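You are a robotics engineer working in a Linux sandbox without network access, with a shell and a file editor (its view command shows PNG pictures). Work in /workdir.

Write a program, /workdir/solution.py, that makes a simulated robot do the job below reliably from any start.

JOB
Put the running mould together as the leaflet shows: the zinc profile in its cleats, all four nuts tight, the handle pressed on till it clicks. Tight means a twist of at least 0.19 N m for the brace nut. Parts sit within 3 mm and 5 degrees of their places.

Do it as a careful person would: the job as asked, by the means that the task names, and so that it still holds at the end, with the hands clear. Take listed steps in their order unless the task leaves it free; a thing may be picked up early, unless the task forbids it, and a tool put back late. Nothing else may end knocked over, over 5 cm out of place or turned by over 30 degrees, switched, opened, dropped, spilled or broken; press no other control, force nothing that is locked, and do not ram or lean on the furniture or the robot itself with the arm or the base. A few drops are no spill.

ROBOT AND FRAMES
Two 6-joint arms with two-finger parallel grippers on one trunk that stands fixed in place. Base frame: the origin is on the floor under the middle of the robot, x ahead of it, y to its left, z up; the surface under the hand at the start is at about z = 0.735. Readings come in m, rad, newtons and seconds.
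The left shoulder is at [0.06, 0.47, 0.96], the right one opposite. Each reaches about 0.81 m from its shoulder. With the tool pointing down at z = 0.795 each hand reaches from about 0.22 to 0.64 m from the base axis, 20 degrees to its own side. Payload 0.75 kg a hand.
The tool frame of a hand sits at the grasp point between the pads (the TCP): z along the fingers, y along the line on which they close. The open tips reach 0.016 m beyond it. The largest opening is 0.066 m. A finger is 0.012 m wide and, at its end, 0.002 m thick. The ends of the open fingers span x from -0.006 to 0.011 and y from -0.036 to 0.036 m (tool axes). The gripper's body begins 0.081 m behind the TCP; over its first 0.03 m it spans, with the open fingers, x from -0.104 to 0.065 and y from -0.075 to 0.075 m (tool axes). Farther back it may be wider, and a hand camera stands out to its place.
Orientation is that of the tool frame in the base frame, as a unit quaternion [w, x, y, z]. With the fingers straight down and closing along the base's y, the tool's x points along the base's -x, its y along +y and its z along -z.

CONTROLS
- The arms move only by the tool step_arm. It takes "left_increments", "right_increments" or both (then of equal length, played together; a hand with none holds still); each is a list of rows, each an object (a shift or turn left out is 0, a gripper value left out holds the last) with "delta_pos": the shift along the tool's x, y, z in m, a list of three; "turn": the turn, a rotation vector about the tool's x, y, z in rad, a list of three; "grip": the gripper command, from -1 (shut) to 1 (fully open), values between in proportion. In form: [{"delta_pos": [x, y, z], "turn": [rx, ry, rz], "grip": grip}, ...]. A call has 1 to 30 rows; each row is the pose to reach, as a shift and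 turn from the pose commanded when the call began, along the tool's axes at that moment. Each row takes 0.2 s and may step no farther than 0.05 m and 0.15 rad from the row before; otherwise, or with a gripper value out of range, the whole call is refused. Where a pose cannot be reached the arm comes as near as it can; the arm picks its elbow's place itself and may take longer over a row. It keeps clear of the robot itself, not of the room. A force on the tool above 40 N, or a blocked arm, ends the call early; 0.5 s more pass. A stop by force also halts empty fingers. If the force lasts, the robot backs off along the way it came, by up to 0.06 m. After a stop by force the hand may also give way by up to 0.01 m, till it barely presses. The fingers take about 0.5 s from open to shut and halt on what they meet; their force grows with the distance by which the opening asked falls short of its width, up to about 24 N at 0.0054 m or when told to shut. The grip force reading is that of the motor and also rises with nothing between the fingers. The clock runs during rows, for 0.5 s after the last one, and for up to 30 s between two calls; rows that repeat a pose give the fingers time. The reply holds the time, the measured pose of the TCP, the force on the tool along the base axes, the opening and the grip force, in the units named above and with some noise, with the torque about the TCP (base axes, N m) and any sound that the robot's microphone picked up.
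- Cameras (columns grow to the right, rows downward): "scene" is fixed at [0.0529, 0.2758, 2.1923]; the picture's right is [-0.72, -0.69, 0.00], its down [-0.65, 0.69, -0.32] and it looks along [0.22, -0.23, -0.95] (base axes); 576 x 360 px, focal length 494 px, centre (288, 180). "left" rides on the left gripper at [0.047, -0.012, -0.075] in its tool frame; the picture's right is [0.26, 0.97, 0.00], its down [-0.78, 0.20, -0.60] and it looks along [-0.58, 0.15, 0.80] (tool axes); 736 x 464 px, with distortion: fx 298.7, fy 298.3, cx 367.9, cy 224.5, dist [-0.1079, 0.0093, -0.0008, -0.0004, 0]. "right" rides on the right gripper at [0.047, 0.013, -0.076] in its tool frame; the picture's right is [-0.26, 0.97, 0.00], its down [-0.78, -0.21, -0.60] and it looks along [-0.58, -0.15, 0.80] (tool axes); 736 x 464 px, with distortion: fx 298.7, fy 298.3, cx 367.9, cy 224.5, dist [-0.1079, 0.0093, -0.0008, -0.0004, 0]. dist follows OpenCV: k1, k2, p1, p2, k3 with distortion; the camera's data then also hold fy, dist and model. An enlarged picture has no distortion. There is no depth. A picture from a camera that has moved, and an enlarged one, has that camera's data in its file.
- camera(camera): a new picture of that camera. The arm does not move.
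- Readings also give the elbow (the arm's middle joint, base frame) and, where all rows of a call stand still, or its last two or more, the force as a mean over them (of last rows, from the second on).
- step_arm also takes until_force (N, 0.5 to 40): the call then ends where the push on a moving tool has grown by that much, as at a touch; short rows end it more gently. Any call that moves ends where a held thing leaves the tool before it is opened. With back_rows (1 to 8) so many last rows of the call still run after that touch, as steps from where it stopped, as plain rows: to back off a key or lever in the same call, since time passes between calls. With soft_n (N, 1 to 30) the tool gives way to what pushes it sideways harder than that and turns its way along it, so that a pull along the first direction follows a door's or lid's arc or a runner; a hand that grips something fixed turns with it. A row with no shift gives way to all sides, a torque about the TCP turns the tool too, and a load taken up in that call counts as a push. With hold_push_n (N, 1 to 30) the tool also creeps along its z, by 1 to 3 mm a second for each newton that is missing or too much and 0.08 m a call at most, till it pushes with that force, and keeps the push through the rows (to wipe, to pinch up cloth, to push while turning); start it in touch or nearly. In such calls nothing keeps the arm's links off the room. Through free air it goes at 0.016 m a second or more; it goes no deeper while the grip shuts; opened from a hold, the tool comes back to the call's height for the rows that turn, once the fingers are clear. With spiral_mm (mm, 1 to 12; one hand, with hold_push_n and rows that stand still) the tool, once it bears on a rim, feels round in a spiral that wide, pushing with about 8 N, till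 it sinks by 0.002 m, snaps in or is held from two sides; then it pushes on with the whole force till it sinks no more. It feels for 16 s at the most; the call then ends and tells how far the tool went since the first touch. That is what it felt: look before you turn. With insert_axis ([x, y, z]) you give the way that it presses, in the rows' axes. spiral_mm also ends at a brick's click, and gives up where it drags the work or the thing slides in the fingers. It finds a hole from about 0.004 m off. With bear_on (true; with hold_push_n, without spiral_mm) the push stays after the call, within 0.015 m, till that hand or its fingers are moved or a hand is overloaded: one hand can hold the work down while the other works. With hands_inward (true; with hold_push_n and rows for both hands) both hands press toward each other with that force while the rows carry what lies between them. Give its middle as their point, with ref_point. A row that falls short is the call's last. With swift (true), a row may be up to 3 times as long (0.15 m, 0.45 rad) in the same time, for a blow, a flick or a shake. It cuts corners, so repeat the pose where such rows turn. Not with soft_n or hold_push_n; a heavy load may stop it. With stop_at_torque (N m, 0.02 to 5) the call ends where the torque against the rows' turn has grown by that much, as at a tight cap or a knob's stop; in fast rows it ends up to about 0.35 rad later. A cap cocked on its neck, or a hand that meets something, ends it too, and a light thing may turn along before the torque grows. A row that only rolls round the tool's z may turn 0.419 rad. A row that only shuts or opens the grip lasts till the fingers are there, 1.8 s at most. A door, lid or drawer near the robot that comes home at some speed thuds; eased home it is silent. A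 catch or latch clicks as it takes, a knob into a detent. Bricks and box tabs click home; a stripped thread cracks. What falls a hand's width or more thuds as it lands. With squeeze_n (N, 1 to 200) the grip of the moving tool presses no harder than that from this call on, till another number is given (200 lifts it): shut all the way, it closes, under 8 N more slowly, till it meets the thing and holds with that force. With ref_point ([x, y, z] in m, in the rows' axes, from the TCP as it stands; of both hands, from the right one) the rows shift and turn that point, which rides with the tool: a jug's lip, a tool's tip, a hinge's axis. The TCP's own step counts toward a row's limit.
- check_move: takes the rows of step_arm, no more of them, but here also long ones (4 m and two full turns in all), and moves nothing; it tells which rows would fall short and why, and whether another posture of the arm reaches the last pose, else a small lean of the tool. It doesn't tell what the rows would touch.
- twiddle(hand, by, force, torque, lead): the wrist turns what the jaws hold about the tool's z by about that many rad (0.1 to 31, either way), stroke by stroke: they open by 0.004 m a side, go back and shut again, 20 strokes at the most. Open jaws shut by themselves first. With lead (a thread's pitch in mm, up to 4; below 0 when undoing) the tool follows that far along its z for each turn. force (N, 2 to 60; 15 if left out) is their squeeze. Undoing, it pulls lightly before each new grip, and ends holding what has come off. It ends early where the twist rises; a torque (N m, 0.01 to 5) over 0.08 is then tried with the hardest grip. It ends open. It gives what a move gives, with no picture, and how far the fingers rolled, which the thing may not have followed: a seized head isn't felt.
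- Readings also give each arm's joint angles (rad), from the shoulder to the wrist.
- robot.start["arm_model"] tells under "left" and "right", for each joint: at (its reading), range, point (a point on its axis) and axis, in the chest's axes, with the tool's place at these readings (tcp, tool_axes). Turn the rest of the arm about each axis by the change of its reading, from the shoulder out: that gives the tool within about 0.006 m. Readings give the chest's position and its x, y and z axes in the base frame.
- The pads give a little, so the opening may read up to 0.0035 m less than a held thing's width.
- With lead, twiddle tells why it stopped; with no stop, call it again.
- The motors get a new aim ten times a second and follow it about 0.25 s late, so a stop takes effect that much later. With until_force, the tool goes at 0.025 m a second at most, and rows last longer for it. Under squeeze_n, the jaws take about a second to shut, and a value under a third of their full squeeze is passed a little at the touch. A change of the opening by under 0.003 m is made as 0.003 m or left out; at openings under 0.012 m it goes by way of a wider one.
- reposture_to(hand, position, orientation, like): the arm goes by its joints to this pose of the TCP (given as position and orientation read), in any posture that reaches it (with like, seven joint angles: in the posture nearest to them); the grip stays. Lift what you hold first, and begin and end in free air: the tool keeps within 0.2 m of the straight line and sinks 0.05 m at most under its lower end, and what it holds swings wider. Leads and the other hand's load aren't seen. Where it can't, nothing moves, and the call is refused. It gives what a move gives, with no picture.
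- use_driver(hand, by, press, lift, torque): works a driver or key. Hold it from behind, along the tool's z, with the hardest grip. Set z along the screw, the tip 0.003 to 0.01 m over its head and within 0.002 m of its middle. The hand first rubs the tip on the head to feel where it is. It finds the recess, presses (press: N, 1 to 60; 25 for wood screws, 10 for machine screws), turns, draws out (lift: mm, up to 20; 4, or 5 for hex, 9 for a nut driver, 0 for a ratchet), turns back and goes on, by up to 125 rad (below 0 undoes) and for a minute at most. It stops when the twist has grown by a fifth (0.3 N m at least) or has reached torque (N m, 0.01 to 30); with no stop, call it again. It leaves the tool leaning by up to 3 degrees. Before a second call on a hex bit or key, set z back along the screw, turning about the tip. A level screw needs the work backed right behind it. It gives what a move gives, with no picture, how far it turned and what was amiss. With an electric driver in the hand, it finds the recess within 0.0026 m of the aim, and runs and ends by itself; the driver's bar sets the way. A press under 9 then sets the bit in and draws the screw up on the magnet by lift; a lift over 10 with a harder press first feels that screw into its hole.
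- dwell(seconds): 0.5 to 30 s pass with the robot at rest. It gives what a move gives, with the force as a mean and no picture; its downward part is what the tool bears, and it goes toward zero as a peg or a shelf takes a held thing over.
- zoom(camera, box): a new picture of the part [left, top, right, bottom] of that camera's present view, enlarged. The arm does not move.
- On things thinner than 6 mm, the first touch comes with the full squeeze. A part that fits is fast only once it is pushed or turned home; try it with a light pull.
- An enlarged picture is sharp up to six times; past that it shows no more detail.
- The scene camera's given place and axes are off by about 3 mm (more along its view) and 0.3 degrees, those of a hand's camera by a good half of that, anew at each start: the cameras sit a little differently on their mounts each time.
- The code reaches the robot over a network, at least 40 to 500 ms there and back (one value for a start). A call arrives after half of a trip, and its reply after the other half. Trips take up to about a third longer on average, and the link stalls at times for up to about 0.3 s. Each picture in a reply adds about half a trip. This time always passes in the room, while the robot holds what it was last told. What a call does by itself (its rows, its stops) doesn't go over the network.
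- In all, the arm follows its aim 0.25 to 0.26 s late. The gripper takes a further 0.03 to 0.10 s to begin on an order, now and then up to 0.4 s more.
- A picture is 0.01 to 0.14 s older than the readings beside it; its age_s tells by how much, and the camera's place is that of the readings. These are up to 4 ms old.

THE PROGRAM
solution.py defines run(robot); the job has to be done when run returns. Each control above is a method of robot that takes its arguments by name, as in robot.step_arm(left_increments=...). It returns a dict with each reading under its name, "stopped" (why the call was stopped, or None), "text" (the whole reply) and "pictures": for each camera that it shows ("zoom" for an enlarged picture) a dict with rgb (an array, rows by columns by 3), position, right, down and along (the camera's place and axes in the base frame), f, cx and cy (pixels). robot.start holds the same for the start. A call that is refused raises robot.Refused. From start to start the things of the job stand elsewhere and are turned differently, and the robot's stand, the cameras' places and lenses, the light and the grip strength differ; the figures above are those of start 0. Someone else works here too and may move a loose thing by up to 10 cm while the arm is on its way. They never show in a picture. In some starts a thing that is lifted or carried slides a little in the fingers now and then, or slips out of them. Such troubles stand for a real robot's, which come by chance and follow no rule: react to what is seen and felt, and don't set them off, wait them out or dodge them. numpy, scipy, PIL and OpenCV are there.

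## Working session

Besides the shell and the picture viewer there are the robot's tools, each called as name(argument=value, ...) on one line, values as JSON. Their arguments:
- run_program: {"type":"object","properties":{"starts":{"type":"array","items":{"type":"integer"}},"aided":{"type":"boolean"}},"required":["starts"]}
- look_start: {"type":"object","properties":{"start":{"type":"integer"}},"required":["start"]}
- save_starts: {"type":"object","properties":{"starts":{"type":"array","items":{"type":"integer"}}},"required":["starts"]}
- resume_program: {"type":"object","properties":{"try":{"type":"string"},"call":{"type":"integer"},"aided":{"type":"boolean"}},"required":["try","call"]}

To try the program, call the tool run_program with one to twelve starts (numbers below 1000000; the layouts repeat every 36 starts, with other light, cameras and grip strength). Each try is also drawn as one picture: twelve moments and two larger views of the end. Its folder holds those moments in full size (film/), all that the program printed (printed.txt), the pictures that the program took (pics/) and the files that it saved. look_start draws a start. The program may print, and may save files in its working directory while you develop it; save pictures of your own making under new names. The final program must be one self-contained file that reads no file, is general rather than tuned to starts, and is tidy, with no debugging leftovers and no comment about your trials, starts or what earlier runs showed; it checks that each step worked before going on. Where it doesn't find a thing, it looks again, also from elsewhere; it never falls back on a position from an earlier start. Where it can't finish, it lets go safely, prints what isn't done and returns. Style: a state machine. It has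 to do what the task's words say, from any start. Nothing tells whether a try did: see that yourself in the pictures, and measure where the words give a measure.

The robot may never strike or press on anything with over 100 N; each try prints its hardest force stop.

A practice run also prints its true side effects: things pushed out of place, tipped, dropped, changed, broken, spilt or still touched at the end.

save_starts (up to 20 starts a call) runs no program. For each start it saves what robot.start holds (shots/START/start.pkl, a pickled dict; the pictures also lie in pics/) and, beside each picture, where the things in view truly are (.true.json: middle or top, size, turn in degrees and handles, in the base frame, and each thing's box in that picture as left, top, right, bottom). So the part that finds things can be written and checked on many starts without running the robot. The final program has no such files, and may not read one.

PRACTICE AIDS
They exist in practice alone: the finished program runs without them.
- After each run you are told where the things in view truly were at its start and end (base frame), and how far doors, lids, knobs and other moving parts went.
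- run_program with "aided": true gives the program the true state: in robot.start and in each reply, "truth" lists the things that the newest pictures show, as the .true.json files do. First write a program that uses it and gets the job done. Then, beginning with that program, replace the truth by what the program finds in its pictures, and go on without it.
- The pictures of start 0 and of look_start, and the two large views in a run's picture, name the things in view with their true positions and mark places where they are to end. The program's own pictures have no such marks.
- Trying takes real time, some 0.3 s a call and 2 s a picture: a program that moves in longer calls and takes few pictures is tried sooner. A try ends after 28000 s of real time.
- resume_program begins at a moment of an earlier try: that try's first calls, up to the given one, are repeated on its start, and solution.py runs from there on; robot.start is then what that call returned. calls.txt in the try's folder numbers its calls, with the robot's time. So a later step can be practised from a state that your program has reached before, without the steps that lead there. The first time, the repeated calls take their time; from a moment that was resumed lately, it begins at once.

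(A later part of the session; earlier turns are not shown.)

```bash
cd /workdir && cat src/i_hands.py
```

```text
# ---------------------------------------------------------------- picking and placing

SLIP = sigmas((1, 0.1, 1), (0.15, 1.5, 0.15))  # what a part may do between the pads
PITCH = 1 * MM
TIPS = np.array([2.75, 0, 16]) * MM


class Hands:
    """Picks parts up and puts them down, watching them all the way."""

    def __init__(self, rig, scene, space, eyes):
        self.rig, self.scene, self.space, self.eyes = rig, scene, space, eyes
        self.board, self.slipper = scene.named('board'), scene.named('slipper')

    def hover(self, arm, T, rise, width=None, roll=None):
        q = arm.joints_for(T)
        if arm.margin(q) < -0.1:
            raise Failed('out of the %s hand\'s reach' % arm.side)
        self.space.travel(arm, self.space.raised(arm, q if roll is None else np.r_[q[:5], roll], rise), width)
        arm.sync()

    def above(self, arm, T, height):
        """Takes the tool to a height above pose T, or as high as it reaches."""
        goals = shift(np.outer(np.linspace(height, 0, 10), Z)) @ T
        arm.glide(goals[np.argmax(arm.margin(arm.joints_for(goals, arm.q)) > -0.05)])

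    def check_lying(self, arm, part):
        """Gives a picture that shows a part below the hand. It is lost if there is none."""
        part.loosen(FLAT)
        for point in (None, part.centre):
            look = self.eyes.look(arm, point, part.radius + 0.015)
            if self.eyes.sees(look, part, FLAT):
                return look[0]
        part.lose()
        raise Failed('the %s is not where it was' % part.name)

    def check_mould(self, arms):
        """Looks at the mould with one hand after the other. It is lost if it fails to show where it is in view."""
        verdicts = []
        for arm in filter(None, arms):
            verdicts.append(self.eyes.sees(self.eyes.look(arm), self.slipper, FLAT))
            if verdicts[-1]:
                return
        if False in verdicts:
            self.slipper.lose()
            raise Failed('the slipper is not where it was')

    def check_held(self, arm, look, shaken=1.0):
        """Whether the look shows the held part, wherever it has slipped to."""
        return self.eyes.sees(look, arm.load, max(shaken, 1) * SLIP, PADS[0])

    def close_on(self, plan, root, squeeze=UNLIMITED):
        """Shuts the fingers on a part in the planned grasp. The root is the part itself, or what it stands on."""
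        arm, part, grasp = plan.arm, plan.part, plan.grasp
        self.hover(arm, part.world @ grasp, 0.06, min(plan.width + 2 * LEEWAY + 4 * MM, OPEN))
        expected = part.world
        self.check_lying(arm, root)
        self.above(arm, part.world @ grasp, 0.027)
        picture = self.check_lying(arm, root)
        if part.kind == 'nut' and self.eyes.turns_over(part, [picture], 0.4):
            raise Failed('the nut lies the other way up')
        strayed = offset(expected, part.world)
        if norm(strayed[:3]) > 6 * MM or norm(strayed[3:]) > 10 * DEG:
            raise Failed('the %s has moved' % part.name)
        arm.glide(shift(3 * MM * Z) @ part.world @ grasp)
        arm.settle(part.world @ grasp, PADS[0], 0.8 * MM, 5)
        if plan.purpose == 'raise' and carry(inv(grasp), plan.goal)[2] > TIPS[2]:
            above = (carry(arm.tool, TIPS) - carry(part.world, plan.goal))[2]
            arm.glide(shift(-(above + 3.5 * MM) * Z) @ arm.tool)
        arm.grip(0, squeeze)
        if not max(plan.width - 4.5 * MM, 0.5 * MM) < arm.width < plan.width + 2 * MM:
            root.loosen(4 * FLAT)
            part.fumbled += 1
            if part.round or part.kind == 'brace' or plan.purpose == 'raise':
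                part.lose()
            raise Failed('the fingers did not get hold of the %s' % part.name)

    def pick(self, plan):
        arm, part = plan.arm, plan.part
        self.close_on(plan, part)
        self.take(arm, part)
        arm.rise(0.045)
        part.loosen(2 * SLIP, PADS[0])
        self.check_held(arm, self.eyes.look(arm))

    def stand_up(self, plan):
        """Swings a toppled part upright. The stock is set on its feet; the zinc profile stays in the hand."""
        arm, part, point = plan.arm, plan.part, plan.goal
        self.close_on(plan, part, LIGHT)
        arm.load_width = arm.width
        for T, tool, firm in zip(*swing(part, point, arm.tool)):
            arm.glide(tool)
            part.move_to(arm.hand, arm.tool @ inv(tool) @ T, sigmas(3, 2))
            if firm and arm.squeeze == LIGHT:
                arm.grip(0)
        if part.kind == 'zinc':
            return part.loosen(sigmas(0, (0, 8, 0)), carry(part.local, point))
        self.lower_and_leave(arm, 12 * MM)

    def lower_and_leave(self, arm, depth):
        """Lowers the held part until it bears on something, and lets go. It then has to be found anew."""
        arm.load.lose()
        arm.glide(shift(-depth * Z) @ arm.tool, until_force=10)
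        self.let_go(arm)

    @staticmethod
    def take(arm, part):
        """Ties the part to the hand, whose pads have centred and squared it."""
        local = inv(arm.tool) @ part.world
        normal = Z if part.round or on_edge(part) else X if part.kind in ('stock', 'zinc') else Y
        across = local[:3, :3] @ normal
        squared = unit(across * (X + Z if part.round else Y))
        local = shift(PADS[0]) @ pose(rotation(np.cross(across, squared))) @ shift(-PADS[0]) @ local
        nearest = carry(inv(local), PADS[0]) * (Z if part.round else 1 - normal) + on_edge(part) * part.middle * Z
        part.attach(arm.hand, shift(-carry(local, nearest)[1] * Y) @ local, sigmas((0.5, 0.6, 0.5), 0.4))
        part.loosen(SLIP, PADS[0])
        arm.load_width = arm.width

    @staticmethod
    def let_go(arm, rise=0.06):
        arm.grip(min(arm.width + 13 * MM, OPEN))
        if abs(arm.tool[2, 1]) > 0.5:  # a finger is under the part
            arm.glide(arm.tool @ shift(-0.03 * Z))
        arm.rise(rise)

    def set_down(self, plan):
        arm, part = plan.arm, plan.part

        def tool_for(height):
            return shift(height * Z) @ self.eyes.rested(part, plan.goal) @ inv(part.local)

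        self.hover(arm, tool_for(0), 0.06)
        part.loosen(2 * SLIP, PADS[0])
        self.check_held(arm, self.eyes.look(arm))
        self.above(arm, tool_for(0), 0.02)
        arm.glide(tool_for(6 * MM))
        part.loosen(SLIP, PADS[0])
        self.check_held(arm, self.eyes.look(arm))
        arm.settle(tool_for(3 * MM), PADS[0], 1.5 * MM, 3)
        arm.glide(tool_for(-1.5 * MM))
        part.move_to(self.board, self.eyes.settled(part, part.world), sigmas((2.5, 2.5, 0.2), (0.2, 0.2, 1.5)))
        part.ferried += 1
        self.let_go(arm, 0.045)
        self.check_lying(arm, part)

    def slide(self, plan):
        """Slides the mould along the board by one of its parts."""
        arm, part, slipper = plan.arm, plan.part, self.slipper
        goal = plan.goal[:3, 3]
        self.close_on(plan, slipper)
        hold, attitude_ = inv(arm.tool) @ slipper.world, arm.tool[:3, :3]
        for attempt in range(20):
            rest = (goal - part.place) * (1, 1, 0)
            if norm(rest) < (4 + 0.3 * attempt) * MM:
                return self.let_go(arm)
            leg = unit(rest) * min(norm(rest) + 2 * MM, 0.03)
            arm.glide(pose(attitude_, (part.world @ plan.grasp)[:3, 3] + leg), until_force=32)
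            slipper.move_to(self.board, self.eyes.settled(slipper, arm.tool @ hold), 2.5 * FLAT)
            if not self.eyes.sees(self.eyes.look(arm), slipper, FLAT) or not arm.synced:
                break
            hold = inv(arm.tool) @ slipper.world
        raise Failed('the mould does not slide to its place')

    def press(self, arm, T, rounds):
        """Presses with the shut fingertips till something clicks: in rounds of rising forces, with a lift in between.

        T is the pose of the tool, as a function, at which they just touch.
        """
        clicks = self.rig.clicks
        for forces in rounds:
            self.above(arm, T(), 0.014)
            arm.sync()
            self.eyes.look(arm)
            arm.glide(shift(7 * MM * Z) @ T())
            arm.settle(shift(5.5 * MM * Z) @ T(), TIPS, 0.8 * MM, 5)
            arm.glide(shift(0.5 * MM * Z) @ T())
            for force in forces:
                if self.rig.clicks == clicks:
                    arm.send([arm.aim] * 15, hold_push_n=force)
            arm.lose_aim()
            if self.rig.clicks > clicks:
                break
        arm.rise(0.07)


class Fitting:
    """Brings a held part onto its seat in small steps, while the other hand's camera watches from the side."""

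    def __init__(self, hands, plan, step):
        self.hands, self.eyes, self.step = hands, hands.eyes, step
        self.arm, self.part, self.index, self.spotter = plan.arm, plan.part, plan.index, None
        self.base, self.clicks = hands.scene.named(step.bases[0]), hands.rig.clicks
        self.turned = self.doubts = 0

    @property
    def clicked(self):
        return self.hands.rig.clicks > self.clicks

    @property
    def home(self):
        return self.step.seats(self.hands.scene)[self.index]

    @property
    def mouth(self):
        return carry(self.home, self.step.keys.mean(0)) + self.step.lead * Z

    @property
    def point(self):
        return carry(self.part.local, self.step.keys.mean(0))

    def misses(self):
        """Where the part's keys are, from where they are to end."""
        return carry(self.part.world, self.step.keys) - carry(self.home, self.step.keys)

    def height(self):
        return self.misses()[:, 2].max()

    def tool_for(self, height, aside=(0, 0)):
        return self.home @ shift((*aside, height)) @ inv(self.part.local)

    def shake_mould(self, shaken):
        self.hands.slipper.loosen(shaken * 0.5 * FLAT)
        for part in self.hands.slipper.riders:
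            if part.kind != 'nut':
                part.loosen(min(shaken, 1) * sigmas(0.15, 0.2 if part.kind == 'stock' else 0.1))

    def watch(self, shaken=1.0):
        """Looks anew at the part and its seat, both of which may have given way."""
        part, radius = self.part, norm(self.step.keys - self.step.keys.mean(0)).max() + 0.03
        part.loosen(shaken * SLIP, PADS[0])
        self.shake_mould(shaken)
        looks = [self.eyes.look(self.spotter, self.mouth, radius)] if self.spotter else []
        looks.append(self.eyes.look(self.arm))
        self.hands.check_held(self.arm, looks[-1])
        self.doubts = 0 if any((shares.get(part) or 0) > SURE for _, shares in looks) else self.doubts + 1
        if self.doubts > 2:
            part.askew = part.round
            raise Failed('the %s is not in the fingers as it should be' % part.name)

    def approach(self):
        """Brings the part over its seat, and makes sure that the mould is where it is thought to be."""
        self.hands.hover(self.arm, self.tool_for(self.step.lead), 0.03)
        self.shake_mould(2)
        self.part.loosen(2 * SLIP, PADS[0])
        working = [self.arm.joints_for(self.tool_for(height), self.arm.q) for height in (0, self.step.lead)]
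        self.spotter = self.eyes.watch_from_side(self.arm, self.mouth, np.nan_to_num(working))
        self.hands.check_mould([self.spotter, self.arm])
        self.watch()

    def line_up(self):
        lead, bias = self.step.lead, np.array([self.step.bias, 0])
        self.arm.glide(self.tool_for(lead + 8 * MM, bias))
        self.watch(0.3)
        for _ in range(3):
            self.arm.settle(self.tool_for(lead + 3.5 * MM, bias), self.point, 0.5 * MM, 6)
            self.watch(0.1)
            if norm(self.misses()[:, :2] - self.home[:2, :2] @ bias).max() < 0.8 * MM:
                break

    def enter(self):
        """Steps down until the keys are in. Where they rest on a rim, it feels around, and towards a guiding wall."""
        arm, lead, bias, stuck = self.arm, self.step.lead, np.array([self.step.bias, 0]), 0
        for _ in range(24):
            before = self.height()
            aside = bias if before > lead - 1.2 * MM else -bias * (0.8 + 0.3 * stuck)
            aside = aside + 0.45 * MM * np.sqrt(max(stuck - 1, 0)) * spin(Z, 2.4 * stuck)[:2, 0]
            arm.edge(self.tool_for(self.misses()[:, 2].mean() - 2.2 * MM, aside), self.point, before > lead + 3 * MM)
            self.watch(0.5)
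            if self.height() < lead - self.step.bite:
                return True
            stuck += before - self.height() < 0.6 * MM and before < lead + 1.5 * MM and arm.force[2] > TOUCH
            if stuck > 6 or np.ptp(self.misses()[:, 2]) > 5 * MM or arm.force[2] > OVERLOAD:
                break
        return False

    def lower(self):
        for _ in range(8):
            if self.height() < self.step.stop + 1.8 * MM:
                return True
            self.arm.glide(self.tool_for(max(self.height() - 0.025, self.step.stop - 1.5 * MM)))
            self.watch()
        return False

    def insert(self):
        for _ in range(4):
            self.line_up()
            if self.enter():
                self.lower()
                return
        raise Failed('the %s does not go in' % self.part.name)

    def seat(self, spread):
        """Takes the part to be on its seat; a nut as far above it as it has not been turned down yet."""
        height = max(self.step.stop - PITCH * self.turned / (2 * np.pi), 0.3 * MM) if self.part.kind == 'nut' else 0
        self.part.move_to(self.base, shift(height * Z) @ self.home, spread)

    def release(self):
        self.seat(sigmas(0.5, 0.5))
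        self.hands.let_go(self.arm)

    def shows_seated(self, arms):
        """Whether enlarged pictures from all these hands (two at least for a round part) show it on its seat."""
        part, step, pictures = self.part, self.step, []
        for arm in filter(None, arms):
            part.known = False
            self.eyes.look(arm)
            pictures.append(self.eyes.look(arm, carry(self.home, part.middle), part.radius + 0.02)[0].pin(self.base))
            self.seat(sigmas(0.5, 0.5))
        best = (SURE, None)
        for height in np.unique([0, step.stop, step.lead - step.bite]):
            part.move_to(self.base, shift(height * Z) @ self.home, sigmas((0.7, 0.7, 3), 1))
            shares = [share for picture in pictures if (share := self.hands.scene.fit(picture, part)) is not None]
            if len(shares) > part.round and norm(self.misses()[:, :2]).max() < 3 * MM:
                best = max(best, (min(shares), part.world), key=lambda entry: entry[0])
            if best[0] > 0.8:
                break
        if best[1] is not None:
            part.move_to(self.base, best[1], sigmas(0.3, 0.3))
        return best[1] is not None

    def rest(self):
        """Looks for the part on its seat, if need be from new sides. Gives how high above it the part is, or None."""
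        self.shake_mould(2)
        self.hands.check_mould([self.spotter, self.arm])
        sides = (self.eyes.views(self.mouth, 0.22, angles) for angles in (((45, 30), (55, -30)), ((30, 70), (30, -70))))
        if not self.shows_seated([self.spotter, self.arm]) and not any(self.shows_seated(arms) for arms in sides):
            self.part.lose()
            return None
        if self.part.kind == 'nut':
            self.seat(sigmas(0.2, 0.1))
        return self.height()


class Tightening:
    """Runs a nut down its stud with strokes of the last joint, and feels when it is tight."""

    STROKE, MOST_STROKES = 2.6, 16
    GRIP = np.array([0.7, 0, 9]) * MM
    FREE_RUN, LEAST_RUN, LONGEST_RUN = 35.5, 30, 70  # rad that a nut is turned fast, and that it may take to come down
    DRAG, FIRM, ENOUGH, TIGHT = 0.04, 0.09, 0.215, 0.27  # N m: the joint's own friction, and twists beyond that

    def __init__(self, fitting, arm):
        self.fitting, self.hands, self.eyes = fitting, fitting.hands, fitting.eyes
        self.nut, self.arm, self.spotter, self.steadied = fitting.part, arm, None, False
        self.twists, self.firm_for, self.escapes, self.strokes = [], 0, 0, 0

    def grip_pose(self):
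        """The pose of the upright tool on the nut, rolled as it is now."""
        T = self.arm.tool
        T = nudged(T, np.r_[0, 0, 0, np.cross(T[:3, 2], -Z)])
        return shift(carry(self.nut.world, HOLDS['nut'][1][0] * np.array(MM)) - carry(T, self.GRIP)) @ T

    def roll(self, angle, **options):
        """Turns the last joint to an angle, counted the way that tightens."""
        arm = self.arm
        angles = np.linspace(arm.aim[5], arm.sign * angle, int(abs(arm.sign * angle - arm.aim[5]) / 0.4) + 2)[1:]
        for part in np.array_split(angles, len(angles) // 8 + 1):
            aims = [np.r_[arm.aim[:5], q] for q in [*part, part[-1], part[-1]]]
            if arm.send(aims, **options)['stopped']:
                break

    def turn(self, by, **options):
        """Turns the nut on, to the end of the stroke at most. Gives whether the fingers can go on with it."""
        arm, before = self.arm, self.arm.q[5]
        self.roll(min(arm.sign * arm.aim[5] + by, self.STROKE), **options)
        self.fitting.turned += arm.sign * (arm.q[5] - before)
        escaped = arm.width < span(self.nut) - 5 * MM
        self.escapes += escaped
        return arm.synced and not escaped and arm.sign * arm.aim[5] < self.STROKE - 0.03

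    def start(self, T, hold):
        """Brings the hand over the nut. The other hand holds the mould, or else watches it."""
        arm, hands = self.arm, self.hands
        hands.hover(arm, T, 0.035, 0.04, -arm.sign * self.STROKE)
        if hold:
            hands.close_on(hold, hands.slipper)
        rolled = [np.r_[arm.joints_for(T)[:5], angle] for angle in np.linspace(-2.6, 2.6, 7)]
        self.spotter = hold.arm if hold else self.eyes.watch_from_side(arm, self.nut.centre, rolled)
        self.steadied = bool(hold)

    def observe(self):
        """Looks anew at the nut and at the mould, which may have turned with it."""
        self.fitting.shake_mould(2)
        self.fitting.seat(sigmas((0.25, 0.25, 0.1), 0.05))
        pivot = carry(inv(self.hands.board.world), self.nut.place)
        self.hands.slipper.loosen(sigmas(0, (0, 0, 1 if self.steadied else 3)), pivot)
        if self.spotter:
            self.eyes.look(self.spotter, *([self.nut.centre, 0.05] if self.steadied else []))
        self.hands.check_mould([self.arm, self.spotter])

    def is_tight(self):
        """Whether three readings in a row have shown twist to spare, or just enough where the pads keep slipping."""
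        twists = np.array([self.DRAG] * 3 + self.twists)
        twists -= np.median(twists[twists < self.DRAG + 0.07])
        peak = np.median([twists[2:], twists[1:-1], twists[:-2]], 0).max()
        return peak > (self.ENOUGH if self.firm_for > 1.4 or self.escapes > 1 else self.TIGHT)

    def snug(self):
        """Turns on in small steps until the nut is tight or the stroke ends."""
        going = True
        while going and not self.is_tight():
            if self.firm_for > 2.4 or self.escapes > 3:
                raise Failed('the nut does not get tight')
            firm = bool(self.twists) and self.twists[-1] > self.DRAG + self.FIRM
            going = self.turn(0.08 if firm else 0.2)
            self.firm_for += 0.08 * firm
            self.twists.append(self.arm.moment[2])
            if firm and going and not self.steadied:
                self.observe()

    def stroke(self):
        """One stroke. Gives True once the nut is tight."""
        arm = self.arm
        self.strokes += 1
        if self.strokes > self.MOST_STROKES:
            raise Failed('the nut does not run down')
        self.observe()
        if arm.tool[2, 3] - self.grip_pose()[2, 3] > 6 * MM:
            self.hands.above(arm, self.grip_pose(), 0.015)
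            arm.glide(shift(3 * MM * Z) @ self.grip_pose())
        arm.settle(self.grip_pose(), self.GRIP, 0.6 * MM, 6)
        arm.grip(0)
        if abs(arm.width - span(self.nut)) > 4 * MM:
            raise Failed('the fingers did not get hold of the nut')
        free = 0 if self.twists else self.FREE_RUN - self.fitting.turned
        if free <= 0 or self.turn(free, stop_at_torque=0.17):
            self.snug()
        if self.is_tight():
            return True
        arm.grip(0.04)
        if not arm.synced:
            self.twists.append(self.DRAG)
            arm.rise(0.03)
            arm.sync()
        self.roll(-self.STROKE)
        return False
```

```bash
cd /workdir && sed -n 1,330p src/h_plans.py
```

```text
# ---------------------------------------------------------------- the leaflet

class Step:
    """A step of the leaflet, in mm: the part's keys go down onto anchors, which lie on other parts.

    The part first meets its seat 'lead' above it, is safely in 'bite' lower, and is let go 'stop' above it.
    It comes down 'bias' to the side, along the seat's x, where a wall is to guide it in.
    """

    def __init__(self, name, part, keys, anchors, lead, bite=4, stop=0, bias=0):
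        self.name, self.part, self.keys = name, part, np.array(keys) * MM
        self.bases, self.anchors = [base for base, *_ in anchors], np.array([point for _, *point in anchors]) * MM
        self.lead, self.bite, self.stop, self.bias = np.array([lead, bite, stop, bias]) * MM
        self.turns = np.arange(0, 360, 15 if len(keys) == 1 else 180 if 'brace' in part else 360) * DEG

    def seats(self, scene, mould=None):
        """The poses that the part may end in, as things stand or for one or many other poses of the mould."""
        frames = [scene.named(base).world if mould is None else mould for base in self.bases]
        anchors = np.array([carry(frame, point) for frame, point in zip(frames, self.anchors)])
        turn = bearing_of(anchors[-1] - anchors[0]) - bearing_of(self.keys[-1] - self.keys[0])
        turns = spin(Z, np.add.outer(turn, self.turns))
        return shift(anchors.mean(0))[..., None, :, :] @ turns @ shift(-self.keys.mean(0))


ZINC_KEYS = [(0, 60, 0), (0, -60, 0)]
ZINC_BACK = Step('the zinc profile in its stand', 'zinc', ZINC_KEYS,
                 [('board', 4.4, -235.7, 0), ('board', 4.4, -355.7, 0)], 18, stop=4)


def leaflet_steps():
    studs = {'far': ('slipper', 100, 0), 'near': ('slipper', -100, 0),
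             'middle': ('stock', 0, -100), 'end': ('stock', 0, -158)}
    middle = [(0, 0, 0)]
    steps = [Step('the stock in the slipper\'s groove', 'stock', [(0, 26, 13), (0, -26, 13)],
                  [('slipper', 0, 26, 13), ('slipper', 0, -26, 13)], 10),
             Step('the zinc profile in its cleats', 'zinc', ZINC_KEYS,
                  [('stock', -10.6, -40, 4), ('stock', -10.6, -160, 4)], 80, bite=7, stop=18, bias=-1.2)]
    steps += [Step('a pillar on the %s stud' % name, 'pillar', middle, [studs[name] + (23.6,)], 82)
              for name in ('far', 'near')]
    steps += [Step('the %s on its studs' % name, name, [(half, 0, 0), (-half, 0, 0)],
                   [studs[end] + (84.3,) for end in ends], 21.3)
              for name, half, ends in (('long brace', 93.5, ('near', 'end')), ('short brace', 70.7, ('far', 'middle')))]
    steps += [Step('a tight nut on the %s stud' % name, 'nut', middle, [place + (94.3,)], 11.3, bite=3, stop=6.3)
              for name, place in studs.items()]
    peg = ('stock', 0, 5.5, 85.2)
    return steps + [Step('the handle pressed on its peg', 'handle', middle, [peg], 10.8, bite=3, stop=3.5)]


# ---------------------------------------------------------------- grasps and plans

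# For each kind of part: its width between the pads, and the points that they may close on, the best first.
HOLDS = {'slipper': (50, [(55, 0, 12), (-55, 0, 12), (70, 0, 12), (-70, 0, 12)]),
         'stock': (18, [(0, -64, 70), (0, -76, 72), (0, -88, 74)]),
         'zinc': (2, [(0, -17, 73), (0, 17, 73), (0, -25, 73), (0, 25, 73)]),
         'brace': (22.4, [(x, 0, 7) for x in (0, 15, -15, 35, -35, 55, -55)]),
         'pillar': (22, [(0, 0, 46), (0, 0, 15), (0, 0, 30.5)]),
         'nut': (25.5, [(0, 0, 10.5)]),
         'handle': (30.7, [(0, 0, 30)])}
# The same for a nut upside down and a brace on its edge; for dragging, for standing a part up, and for steadying.
UPTURNED_HOLD = (25.5, [(0, 0, 8)])
EDGE_HOLD = (10, [(x, 5.5, 5) for x in (0, 15, -15, 35, -35, 55, -55)])
DRAG_HOLDS = {'stock': (18, [(0, 26, 72)]), 'slipper': (50, [(-113, 0, 13)])}
HINGES = {'stock': (6, [(0, -100, 97), (0, -158, 97)]), 'zinc': (26, [(0, 52, 92), (0, 52, 97)])}
STEADY_HOLDS = [('stock', (18, [(0, 28, 66)])), ('stock', (25.7, [(-3.85, -166.5, 55)])),
                ('slipper', DRAG_HOLDS['slipper'])]
TWISTING_HAND = lathe([(0, 120), (400, 120)], 'black', sides=16, backdrop=True)
PRESS_POINTS = {'stock': (0, -20, 84), 'zinc': (0, 20, 79), 'brace': (0, 0, 10), 'pillar': (7, 0, 61),
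                'handle': (0, 0, 41)}
RIGHTS_ITSELF = {'nut': 20 * DEG, 'pillar': 6 * DEG, 'handle': 9 * DEG}
LYING = {'nut': 90 * DEG, 'pillar': 90 * DEG, 'handle': 81 * DEG}
# Where the pads may take a part: well in, near the tips, at a corner for low parts, at their very end for flat ones.
PADS = np.array([(2.5, 0, 9), (2.5, 0, 12.5), (6, 0, 13), (2.5, 0, 18.5)]) * MM
LEEWAY = 8 * MM
MOULD = np.array([(x, y, z) for z in (0, 111) for x, y in
                  ((-125, -25), (-125, 25), (-17, 42), (17, 42), (125, 25), (125, -25), (17, -182), (-17, -182))]) * MM
# The costs of passing a part from hand to hand, of twisting with no hand to steady the mould, and of the impossible.
RELAY, UNSTEADY, HOPELESS = 3.5, 15, 50
Plan = namedtuple('Plan', 'cost arm part grasp width goal index purpose')
FASTEN = Plan(0, None, None, None, 0, None, 0, 'fasten')


def on_edge(part):
    return part.kind == 'brace' and abs(part.world[2, 1]) > np.sin(40 * DEG)


def upside_down(part):
    return part.round and part.world[2, 2] < -np.cos(10 * DEG)


def usual_hold(part):
    if part.kind == 'nut' and part.world[2, 2] < -0.5:
        return UPTURNED_HOLD
    return EDGE_HOLD if on_edge(part) else HOLDS[part.kind]


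def span(part, hold=None):
    return (hold or usual_hold(part))[0] * MM


def grasps(part, steepest=np.pi, hold=None):
    """Poses of the tool in the part's frame that close level, and the cost of each."""
    points, up = np.array((hold or usual_hold(part))[1]) * MM, part.world[2, :3]
    hinged, side = hold in HINGES.values(), np.sign(up[1]) * on_edge(part)
    if not part.round:
        bearings = np.array([90, -90] if part.kind in ('stock', 'zinc') and not hinged else [0, 180]) * DEG
    elif abs(up[2]) > np.cos(10 * DEG):
        bearings = np.arange(0, 360, 15) * DEG
    else:
        bearings = bearing_of(up) + np.array([0, 180]) * DEG
    pitches = np.arange(-180, 180, 7.5) * DEG
    pitches = pitches[np.abs(pitches) <= steepest]
    low = part.kind == 'brace' or (part.kind == 'nut' and up[2] < np.cos(10 * DEG))
    pads = range(4 if hinged else 3 if low else 2)
    point, pad, bearing, pitch = combinations(range(len(points)), pads, bearings, pitches)
    G = shift(points[point.astype(int)] * (1, side or 1, 1)) @ spin(X, -side * np.pi / 2)
    G = G @ attitude(bearing, pitch) @ shift(-PADS[pad.astype(int)])
    useful = G[:, :3, 2] @ up < -0.2
    if upside_down(part):
        useful &= (G[:, 2, 2] < 0.85) | (G[:, 2, 2] > 0.999)
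    return G[useful], (0.1 * point + 0.15 * pad ** 3)[useful]


def swing(part, point, tool):
    """Poses of a toppled part as it swings up about its foot, those of the tool at its point, and which are firm.

    The part turns between the pads at first. The zinc profile is soon held firmly, lifted, and turned with the tool.
    """
    foot, up = carry(part.world, point * (1, 1, 0)), part.world[:3, 2]
    turns = spin(unit(np.cross(up, Z)), np.linspace(0, angle_between(up, Z), 10))
    poses = shift(foot) @ turns @ shift(-foot) @ part.world
    tools = shift(carry(poses, point) - carry(part.world, point)) @ tool
    firm = (poses[:, 2, 2] > 0.45) & (part.kind == 'zinc')
    if firm.any():
        grasp = inv(poses[firm][0]) @ tools[firm][0]
        poses[firm] = shift(np.outer(np.minimum(np.arange(firm.sum()), 2) * 0.015, Z)) @ poses[firm]
        tools[firm] = poses[firm] @ grasp
    return poses, tools, firm


def distinct(G, cost, features, most):
    """The cheapest grasp for each set of features, the cheapest first."""
    order = np.argsort(cost)
    order = order[np.sort(np.unique(features[order].round(3), axis=0, return_index=True)[1])[:most]]
    return G[order], cost[order]


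def envelope(places):
    """A body that holds the finished mould at all these places."""
    return [Solid(carry(np.array(places), MOULD).reshape(-1, 3) / MM, 'wood', True)], pose()


def cheapest(plans):
    return min(filter(None, plans), key=lambda plan: plan.cost, default=None)


class Planner:
    """Chooses where the mould stands, what is moved next, by which arm and in which grasp."""

    def __init__(self, rig, scene, space, eyes):
        self.rig, self.scene, self.space, self.eyes = rig, scene, space, eyes
        self.board, self.slipper, self.stock = (scene.named(name) for name in ('board', 'slipper', 'stock'))
        self.barred, self.shunned, self.holding = [], [], {}

    def loose(self):
        return [part for part in self.scene.parts if part.known and part.kind in HOLDS and not part.step]

    def battens(self):
        return self.board.solids[2:], self.board.world

    def on_board(self, points, overhang):
        return np.all(np.abs(carry(inv(self.board.world), points)[..., :2]) < BOARD_HALF + overhang, (-1, -2))

    # ------------------------------------------------------------ one move

    @staticmethod
    def strain(arm, T, rise):
        """The cost of working at these poses of the tool and up to rise above them; infinite beyond reach."""
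        low = arm.joints_for(T)
        high = arm.joints_for(shift(rise * Z) @ T, low)
        margin, slant = np.minimum(arm.margin(low), arm.margin(high)), angle_between(T[..., :3, 2], -Z)
        cost = 2 * np.maximum(0.2 - margin, 0) + 2.5 * np.maximum(1.25 - high[..., 2], 0) ** 2 + slant + slant ** 2
        return np.where(margin > (-0.03 if arm.load else 0.03), cost, np.inf)

    def ease(self, arm, points, tilts=(0, 15, 30, 42)):
        """The strain of reaching out to these points with each of the tilts."""
        T = shift(points) @ attitude(bearing_of(points - arm.shoulder), np.array(tilts)[:, None] * DEG)
        return self.strain(arm, T, 0.025)

    def squeeze(self, arm, T, width, obstacles):
        """The cost of the room that the hand has at these poses of the tool; infinite if there is too little."""
        room = self.space.room(arm, arm.joints_for(T), width, obstacles, far=0.012)
        for shunned in self.shunned if len(T) else []:
            room[norm(offset(T, shunned) / sigmas(30, 20)) < 1] = -1
        return np.where(room > (-1.5 if arm.load else 1.2) * MM, 120 * np.maximum(5 * MM - room, 0), np.inf)

    def confirm(self, plan):
        """Asks the robot about a plan that takes the hand near its body. Poses that it would not go to are shunned."""
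        arm, places = plan.arm, [] if plan.part.held else [plan.part.world]
        places += [] if plan.purpose in ('raise', 'hold') else [plan.goal]
        for T in np.array(places) @ plan.grasp:
            q = arm.joints_for(shift(-2 * MM * Z) @ T)
            if hand_room(T[None], OPEN, [TRUNK])[0] < 0.03:
                high = self.space.raised(arm, q, 0.12)
                if not arm.permits(np.r_[np.linspace(arm.aim, high, 20), np.linspace(high, q, 10)]):
                    self.shunned.append(T)
                    return False
        return True

    def picks(self, arm, part, obstacles, hold=None):
        """The grasps by which the arm holds the part or can pick it up, and their costs."""
        if part.held or arm.load:
            count = int(arm.load is part)
            return inv(part.local)[None][:count], np.zeros(count)
        G, cost = grasps(part, hold=hold)
        cost = cost + self.strain(arm, part.world @ G, 0.035) + part.fumbled * self.scene.random.uniform(size=len(G))
        some = np.argsort(cost)[:min(np.isfinite(cost).sum(), 400)]
        G, cost = G[some], cost[some]
        cost += self.squeeze(arm, part.world @ G, min(span(part, hold) + 2 * LEEWAY, OPEN), obstacles)
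        return G[np.isfinite(cost)], cost[np.isfinite(cost)]

    def pickable(self, part, obstacles, slant=np.pi):
        """Whether a hand can pick the part up in a grasp that is within this slant of the part's own vertical."""
        arms = sorted(self.rig.arms, key=lambda arm: norm(part.centre - arm.shoulder))
        return any(np.any(-self.picks(arm, part, obstacles)[0][:, 2, 2] >= np.cos(slant)) for arm in arms)

    def inward(self, points):
        """The level directions from these points to the nearer shoulder."""
        shoulders = np.where(points[..., 1:2] > 0, self.rig.left.shoulder, self.rig.right.shoulder)
        return unit((shoulders - points) * (1, 1, 0))

    def landing(self, arm, part, G, cost, goals, rise, purpose, obstacles):
        """The best of the goals for the part, together with the best of the grasps, or None."""
        T = goals @ G[:, None]
        cost = cost + self.strain(arm, T, rise)
        order = np.argsort(cost, axis=None)[:min(np.isfinite(cost).sum(), 1500)]
        best, width = None, arm.width if part.held and part.kind in HINGES else span(part)
        for first in range(0, len(order), 30):
            rows, columns = np.unravel_index(order[first:first + 30], cost.shape)
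            if best and cost[rows[0], columns[0]] > best.cost - 0.05:
                break
            total = cost[rows, columns] + self.squeeze(arm, T[rows, columns], width + 10 * MM, obstacles)
            k = total.argmin()
            if total[k] < (best.cost if best else np.inf):
                best = Plan(total[k], arm, part, G[rows[k]], span(part), goals[columns[k]], columns[k], purpose)
        return best

    def carriage(self, part, goals, rise, purpose, ghosts=()):
        """The best plan that takes the part to one of the goals in one go, or None. Ghosts are obstacles to come."""
        hold = DRAG_HOLDS[part.kind] if purpose == 'slide' else None
        obstacles, plans = self.space.obstacles([self.slipper] + self.slipper.riders if hold else [part]), []
        for arm in self.rig.arms:
            G, cost = self.picks(arm, part, self.space.obstacles() + list(ghosts), hold)
            if len(G):
                plans.append(self.landing(arm, part, G, cost[:, None], goals, rise, purpose, obstacles))
        return cheapest(plans)

    def fitting(self, part, step, mould=None, ghosts=()):
        """The best plan that takes the part straight to its seat."""
        goals = shift(step.stop * Z) @ step.seats(self.scene, mould)
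        return None if on_edge(part) else self.carriage(part, goals, step.lead - step.stop + 0.01, 'fit', ghosts)

    def raising(self, part):
        """The best plan that takes a toppled part by its top and swings it upright, or None."""
        (width, points), plans = HINGES[part.kind], []
        for arm in self.rig.arms:
            G, cost = self.picks(arm, part, self.space.obstacles(), HINGES[part.kind])
            for k in np.argsort(cost)[:40]:
                point = min(np.array(points) * MM, key=lambda point: norm(point - G[k, :3, 3]))
                T = swing(part, point, part.world @ G[k])[1]
                extra = self.strain(arm, T, 0.02) + self.squeeze(arm, T, width * MM, self.space.obstacles([part]))
                extra[-1] += 3 * angle_between(T[-1, :3, 2], -Z) ** 2 * (part.kind == 'zinc')
                total = cost[k] + extra[:-1].max() + extra[-1]
                plans.append(Plan(total, arm, part, G[k], width * MM, point, 0, 'raise'))
        return cheapest(plan for plan in plans if np.isfinite(plan.cost))

    def upright(self, point, width, obstacles, steadied=False):
        """The best arm and pose for a tool that points straight down at the point, and a hold for the other hand."""
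        T = shift(point) @ attitude(np.arange(0, 360, 15) * DEG, 0)
        choices = []
        for arm in self.rig.arms:
            cost = self.strain(arm, T, 0.012)
            some = np.isfinite(cost)
            cost[some] += self.squeeze(arm, T[some], width, obstacles)
            cost += 0.02 * np.abs(np.nan_to_num(arm.joints_for(T)[:, 5]))
            q = arm.joints_for(T[cost.argmin()])
            hold = self.steadying(self.rig.other(arm), point, q) if steadied and some.any() else None
            choices.append((cost.min() + (0.2 * hold.cost if hold else UNSTEADY), arm, T[cost.argmin()], hold))
        cost, *best = min(choices, key=lambda choice: choice[0])
        if np.isinf(cost):
            raise Failed('no hand reaches there from above')
        return best

    def steadying(self, arm, point, other_q):
        """The arm's best plan for holding the mould while the other hand twists above the point, or None."""
        obstacles, plans = self.space.obstacles() + [([TWISTING_HAND], shift(point))], []
        for name, hold in STEADY_HOLDS:
            part = self.scene.named(name)
            G, cost = self.picks(arm, part, obstacles, hold)
            if len(G):
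                T = part.world @ G
                q = arm.joints_for(T)
                cost += 5 * (hand_room(T, span(part, hold), self.space.obstacles([part])) < 2 * MM)
                cost += 50 * np.maximum(arm.sign * (T[:, 1, 3] - point[1]), 0)
                for rise in (0, 0.06):
                    raised = np.array([self.space.raised(arm, one, rise) for one in q])
                    cost[self.space.apart(arm, raised, other_q) < 0.03] = np.inf
                if np.isfinite(cost).any():
                    plans.append(Plan(cost.min(), arm, part, G[cost.argmin()], span(part, hold), None, 0, 'hold'))
        return cheapest(plans)

    # ------------------------------------------------------------ where the mould stands

    def steady_effort(self, arm, step, places):
        """The least strain of holding the mould at each of these places while the other hand tightens a nut."""
        if step not in self.holding:
            bodies = [(self.scene.named(other.part).solids, other.seats(self.scene, pose())[0])
                      for other in leaflet_steps()[:-1]]
            bodies += [self.slipper.solids, pose()], ([TWISTING_HAND], step.seats(self.scene, pose())[0])
            sets = [(grasps(self.scene.named(name), 76 * DEG, hold)[0], hold[0] * MM) for name, hold in STEADY_HOLDS]
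            self.holding[step] = np.concatenate([G[hand_room(G, min(width + 2 * LEEWAY, OPEN), bodies) > 3.5 * MM]
                                                 for G, width in sets])
        T = places @ self.holding[step][:, None]
        return np.where(gaps(carry(T, CAMERA_CASE.corners), [TRUNK]) > 7 * MM, self.strain(arm, T, 0.05), np.inf).min(0)

    def effort(self, step, places):
        """The least strain of doing the step with the mould at each of these places."""
        part, seats = self.scene.named(step.part), step.seats(self.scene, places)
        efforts = [np.full(len(places), HOPELESS if part.known or part.round else 0)]
```

```bash
cd /workdir && sed -n 330,600p src/h_plans.py
```

```text
        efforts = [np.full(len(places), HOPELESS if part.known or part.round else 0)]
        for arm in self.rig.arms:
            if part.round:
                cost = self.ease(arm, seats[:, 0, :3, 3] + (part.corners[:, 2].max() + step.stop) * Z, [0])[0]
                if part.kind == 'nut':
                    cost += np.minimum(0.2 * self.steady_effort(self.rig.other(arm), step, places), UNSTEADY)
                efforts.append(cost)
                continue
            G, cost = self.picks(arm, part, self.space.obstacles([other for other in self.loose() if other.round]))
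            if on_edge(part):
                return np.zeros(len(places))
            if part.kind == 'brace':
                relayed = grasps(part, 31 * DEG)[0]
                G, cost = np.concatenate([G, relayed]), np.r_[cost, np.full(len(relayed), RELAY)]
            if len(G):
                G, cost = distinct(G, cost, G[:, :3, :3].reshape(-1, 9), 40)
                efforts.append((cost + self.strain(arm, seats[:, :, None] @ G, step.lead + 0.01)).min((1, 2)))
        tried = [norm(places[:, :3, 3] - place) < 0.03 for other, place in self.barred if other is step]
        return np.min(efforts, 0) + 10 * sum(tried)

    def stations(self, steps, immovable):
        """Where the mould is to stand for each of the steps, so that all are in easy reach with few moves.

        The bare slipper can be lifted to any place; once the stock is in, the mould is only slid along the board.
        """
        bare, here = not self.stock.step, carry(inv(self.board.world), self.slipper.place)
        x, y = combinations(np.r_[here[0], np.arange(-0.083, 0.04, 0.02) if bare else []],
                            np.r_[here[1], np.arange(-0.2, 0.225, 0.015)])
        places = pose((self.board if bare else self.slipper).world[:3, :3], carry(self.board.world, np.c_[x, y, 0 * x]))
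        places[0] = self.slipper.world
        loose = [part for part in self.loose() if part is not self.slipper and not part.held]
        fixed = [self.battens()] + [part.body for part in loose if not part.round or part in immovable]

        def room(points):
            return gaps(carry(inv(places), points), [envelope([pose()])])

        free = room(np.concatenate([carry(T, skin(solids, 25)) for solids, T in fixed])) > (9 if bare else 4) * MM
        free &= self.on_board(carry(places, MOULD), 0.03 if bare else 0.06)
        free &= gaps(carry(places, MOULD), [TRUNK]) > (0.02 if bare else 0.01)
        crowding = np.where(free, sum(0.5 * (room(part.centre[None]) < 0.025) for part in loose if part.round), np.inf)

        def moves(part, hold):
            G = grasps(part, 46 * DEG, hold)[0]
            G = G[G[:, 1, 2] < 0.2][::2]
            strains = np.concatenate([self.strain(arm, places @ G[:, None], 0.035) for arm in self.rig.arms])
            return crowding + 0.5 * np.min([np.add.outer(strain, strain) for strain in strains], 0)

        stretch = np.sum(~free[1:] & (x[:, None] == x[1:]) & (y[:, None] > y[1:]) & (y[1:] != y[0]), 1)
        possible = (x[:, None] == x) & (stretch[:, None] == stretch) & (np.abs(y[:, None] - y) > 0.012)
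        slides = np.where(possible, 2 + moves(self.stock, DRAG_HOLDS['stock']), np.inf)
        np.fill_diagonal(slides, 0)
        slides = np.array([(row[:, None] + slides).min(0) for row in slides])
        value, choices = np.zeros(len(places)), []
        for step in reversed(steps):
            transit = slides
            if step.part == 'stock':
                transit = 0.5 + 2 * self.slipper.ferried + moves(self.slipper, (50, HOLDS['slipper'][1][:2]))
                np.fill_diagonal(transit, crowding)
            total = transit + value + self.effort(step, places)
            value, choices = total.min(1), [total.argmin(1)] + choices
        return [places[k] for k in itertools.accumulate(choices, lambda k, choice: choice[k], initial=0)][1:]

    # ------------------------------------------------------------ setting parts down on the way

    def ferry(self, part, uses, keep_off):
        """A plan that stands the part on a free spot from which it can be fitted, or at least picked up again.

        The uses are the steps that it may serve for, each with the pose that the mould will then have.
        """
        ghosts = [envelope([mould for _, mould in uses])]
        bodies = [self.battens(), *keep_off] + self.space.obstacles([part, self.board])
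        spots = combinations(np.arange(-0.16, 0.17, 0.02), np.arange(-0.43, 0.44, 0.02), [0]).T
        spots = carry(self.board.world, spots)
        spots = spots[gaps(spots[:, None] + 5 * MM * Z, bodies) > 0.035]
        if abs(part.world[2, 2]) > 0.98 and not part.held:
            spots = spots[norm(spots - part.place) > 0.04]
        reach = {arm: self.ease(arm, spots + 0.02 * Z) for arm in self.rig.arms}
        seats = np.array([step.seats(self.scene, mould)[0, :3, 3] + (step.lead + 0.02) * Z for step, mould in uses])
        onward = np.min([(reach[arm][:, :, None] + self.ease(arm, seats)[:, None]).min(0) for arm in self.rig.arms], 0)
        onward = np.minimum(onward, 6).mean(1) + 2 * (1 - gaps(spots[:, None], ghosts + keep_off[1:], far=0.12) / 0.12)
        picks = {arm: self.picks(arm, part, self.space.obstacles()) for arm in self.rig.arms}
        start, fallback = (part.parent, part.local), None
        for _ in range(6):
            plan = cheapest(self.staging(arm, part, *picks[arm], spots, onward, reach[arm].min(0), bodies, uses[0])
                            for arm in self.rig.arms)
            if plan is None:
                break
            part.parent, part.local = None, self.eyes.settled(part, plan.goal)
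            direct = any(self.fitting(part, step, mould, ghosts) for step, mould in uses)
            slant = np.pi if upside_down(part) else 50 * DEG
            if not direct and not fallback and self.pickable(part, self.space.obstacles() + ghosts, slant):
                fallback = plan
            part.parent, part.local = start
            if direct:
                return plan
            onward[norm((spots - carry(plan.goal, part.middle))[:, :2]) < 0.05] = np.inf
        return fallback

    def handover(self, part, poses, step, mould):
        """The least strain of taking a long part from each of these poses to its seat; it depends on its heading."""
        G, cost = grasps(part, 46 * DEG)
        cost[hand_room(poses[0] @ G, span(part), [self.board.body]) < 1.7 * MM] = np.inf
        G, cost = distinct(G, cost, G[:, :3, :3].reshape(-1, 9), 40)
        seats = step.seats(self.scene, mould)[:, None] @ G
        return np.min([cost + self.strain(arm, poses[:, None] @ G, 0.035) + self.strain(arm, seats, step.lead).min(0)
                       for arm in self.rig.arms], (0, 2))

    def staging(self, arm, part, G, cost, spots, onward, reach, bodies, use):
        """The arm's best plan for setting the part down on one of the spots.

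        A round part is to stand upright or, failing that, to lie with its top towards the robot.
        A brace that is on its edge is leant so far that it falls flat.
        """
        some = np.argsort(onward + reach)[:np.isfinite(onward + reach).sum()]
        if not len(G) or not len(some):
            return None
        count = 10 if part.round else 60
        some = np.r_[some[:count], some[count::len(some) // 12 + 1]]
        up = part.world[2, :3]
        axis, tilts = unit(np.cross(up, Z) + 1e-9 * X), [0]
        if on_edge(part):
            axis, tilts = np.sign(up[1]) * X, [44 * DEG, 136 * DEG]
        elif upside_down(part):
            axis = unit(G[np.argmin(cost + 50 * G[:, 2, 2]), :3, 1] * (1, 1, 0))
            tilts = np.array([90, 180, 270]) * DEG
            parallel = np.abs(G[:, :3, 1] @ axis) > 0.98
            G, cost = G[parallel], cost[parallel]
        elif part.round and up[2] < np.cos(10 * DEG):
            tilts = np.r_[np.array([0, 0.5, 1]) * RIGHTS_ITSELF[part.kind], LYING[part.kind]]
        G, cost = distinct(G, cost, G[:, 1 if on_edge(part) else 2], 40)
        spot, turn, tilt = combinations(some, np.arange(0, 360, 20) * DEG, tilts)
        spot = spot.astype(int)
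        goals = shift(spots[spot]) @ spin(Z, turn) @ spin(axis, tilt) @ shift(-part.middle)
        goals = self.eyes.rested(part, goals)
        points = carry(goals, skin(part.solids, 20))
        clear = (gaps(points, bodies) > 0.015) & self.on_board(points, 0 if part.round else 0.02)
        awkward = np.where(tilt < 1, 1.5 * tilt, RELAY + angle_between(goals[:, :3, 2], self.inward(spots[spot])))
        awkward += 2 * RELAY * (goals[:, 2, 2] < -0.9)
        if on_edge(part):
            awkward[:] = 0
        elif not part.round and clear.any():
            awkward[clear] = np.minimum(self.handover(part, goals[clear], *use), 8)
        cost = cost[:, None] + (onward[spot] + awkward)[clear]
        return self.landing(arm, part, G, cost, goals[clear], 0.025, 'ferry', self.space.obstacles([part]))

    # ------------------------------------------------------------ what comes next

    def next_move(self, steps, seated):
        """The plan for getting on with the first of these steps, whose part may be on its seat already, or None."""
        for part in self.loose():
            axis = part.world[:3, 2]
            if part.kind == 'pillar' and axis @ self.inward(part.centre) < -0.2 and abs(axis[2]) < 0.2:
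                part.local = end_for_end(part, part.local)  # either end may be its top
        part = self.scene.named(steps[0].part)
        if part.kind in HINGES and part.world[2, 2] < np.cos(25 * DEG):
            return self.unblock([part], self.raising, [(step, self.slipper.world) for step in steps])
        immovable = []
        for _ in range(5):
            if sum(step is steps[0] for step, _ in self.barred) > 4:
                break
            uses = list(zip(steps, self.stations(steps, immovable)))
            station, stuck = uses[0][1], len(immovable)
            moved = np.any(station != self.slipper.world)
            plan = self.make_room(uses, immovable) if moved or not self.stock.step else None
            if not plan and len(immovable) > stuck:
                continue
            plan = plan or (self.move_mould(uses) if moved else FASTEN if seated else self.advance(uses))
            if plan:
                return plan
            self.barred.append((steps[0], station[:3, 3]))
        return None

    def onward(self, part, steps):
        """A plan for a part that is in the hand already: to its seat if it can go there, or else out of the hand."""
        barred = any(step is steps[0] and norm(place - self.slipper.place) < 0.01 for step, place in self.barred)
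        plan = self.fitting(part, steps[0]) if part.name == steps[0].part and not (barred or part.askew) else None
        return plan or self.put_away(part, steps)

    def put_away(self, part, steps):
        if part.kind == 'zinc':
            plan = self.fitting(part, ZINC_BACK)
            return plan and plan._replace(purpose='back')
        if part is self.slipper:
            x, y = combinations(np.arange(-0.05, 0.02, 0.02), np.arange(-0.1, 0.16, 0.02))
            return self.lift_slipper(self.board.world @ shift(np.c_[x, y, 0 * x]))
        return self.shelve(part, [(step, self.slipper.world) for step in steps])

    def sweep(self, uses):
        return envelope([mould for _, mould in uses] + ([self.slipper.world] if self.stock.step else []))

    def shelve(self, part, uses, apart_from=()):
        """A plan that sets the part down where the mould will leave it alone."""
        own = [use for use in uses if use[0].part == part.name]
        if part.ferried >= 4 and not part.held:
            return None
        due = own[0] is uses[0]
        sweep = self.sweep(uses[:1] if due and not part.round else uses)
        return self.ferry(part, own[:1] if due else own, [sweep, *apart_from])

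    def make_room(self, uses, immovable):
        """A plan for a small part that lies in the mould's way, or that the mould would put out of reach."""
        for part in self.loose():
            if part.round and part not in immovable:
                ghost = envelope([mould for step, mould in uses if step.part == part.name])
                in_the_way = gaps(carry(part.world, part.corners)[None], [self.sweep(uses)])[0] < 8 * MM
                near = gaps(part.centre[None, None], [ghost], far=0.2)[0] < 0.15
                if in_the_way or (near and not self.pickable(part, self.space.obstacles() + [ghost])):
                    plan = self.shelve(part, uses)
                    if plan:
                        return plan
                    if in_the_way:
                        immovable.append(part)
        return None

    def unblock(self, parts, attempt, uses):
        """The plan that the attempt gives for one of the parts, or one that takes away a small part that hinders it."""
        plan = cheapest(attempt(part) for part in parts)
        for part, other in itertools.product(parts, self.loose()):
            near = norm(other.centre - part.centre) < part.radius + 0.19
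            if not plan and near and other.round and other not in parts:
                other.known = False
                hinders = attempt(part)
                other.known = True
                plan = hinders and self.shelve(other, uses, [part.body])
        return plan

    def lift_slipper(self, goals):
        room = gaps(carry(goals, skin(self.slipper.solids, 15)), self.space.obstacles([self.board, self.slipper]))
        return self.carriage(self.slipper, goals[room > 6 * MM], 0.025, 'ferry')

    def move_mould(self, uses):
        """A plan that takes the mould to its next station or, if no hand can do that in one go, part of the way."""
        station, bare = uses[0][1], not self.stock.step
        way = station[:3, 3] - self.slipper.place

        def attempt(part, short=np.zeros(3)):
            if bare:
                return self.lift_slipper(shift([-short]) @ station)
            return self.carriage(part, shift([way - short]) @ part.world, 0.025, 'slide')

        part = self.slipper if bare else self.stock
        plan = self.unblock([part], attempt, uses)
        shares = combinations((0, 0.3, 0.6) if bare else [0], (0, 0.25, 0.5, 0.7), [0]).T
        for short in sorted(way * shares, key=norm)[1:]:
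            if not plan and norm(way - short) > 0.04 and not (bare and self.slipper.ferried > 2):
                plan = attempt(part, short)
        return plan or (bare and self.drag_slipper(way @ part.world[:3, 0]))

    def drag_slipper(self, length):
        """A plan that drags the bare slipper lengthwise by its end, for where no hand can lift it."""
        slipper = self.slipper
        way = slipper.world @ shift(np.outer(np.linspace(0, length, 6), X))
        room = gaps(carry(way, skin(slipper.solids, 15)), self.space.obstacles([self.board, slipper]))
        return abs(length) > 0.015 and room[1:].min() > 4 * MM and self.carriage(slipper, way[-1:], 0.025, 'slide')

    def advance(self, uses):
        """A plan that fits the next part; or brings it nearer; or takes away what is in the way of either."""
        step = uses[0][0]
        seats = carry(step.seats(self.scene)[0], step.keys)
        for part in self.loose():
            if part.round and norm(part.centre - seats).min() < part.radius + 0.012:
                return self.shelve(part, uses)
        parts = [part for part in self.loose() if part.name == step.part]

        def attempt(part):
            return self.fitting(part, step) or (part.kind not in ('stock', 'zinc') and self.shelve(part, uses))

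        return cheapest(self.fitting(part, step) for part in parts) or self.unblock(parts, attempt, uses)
```

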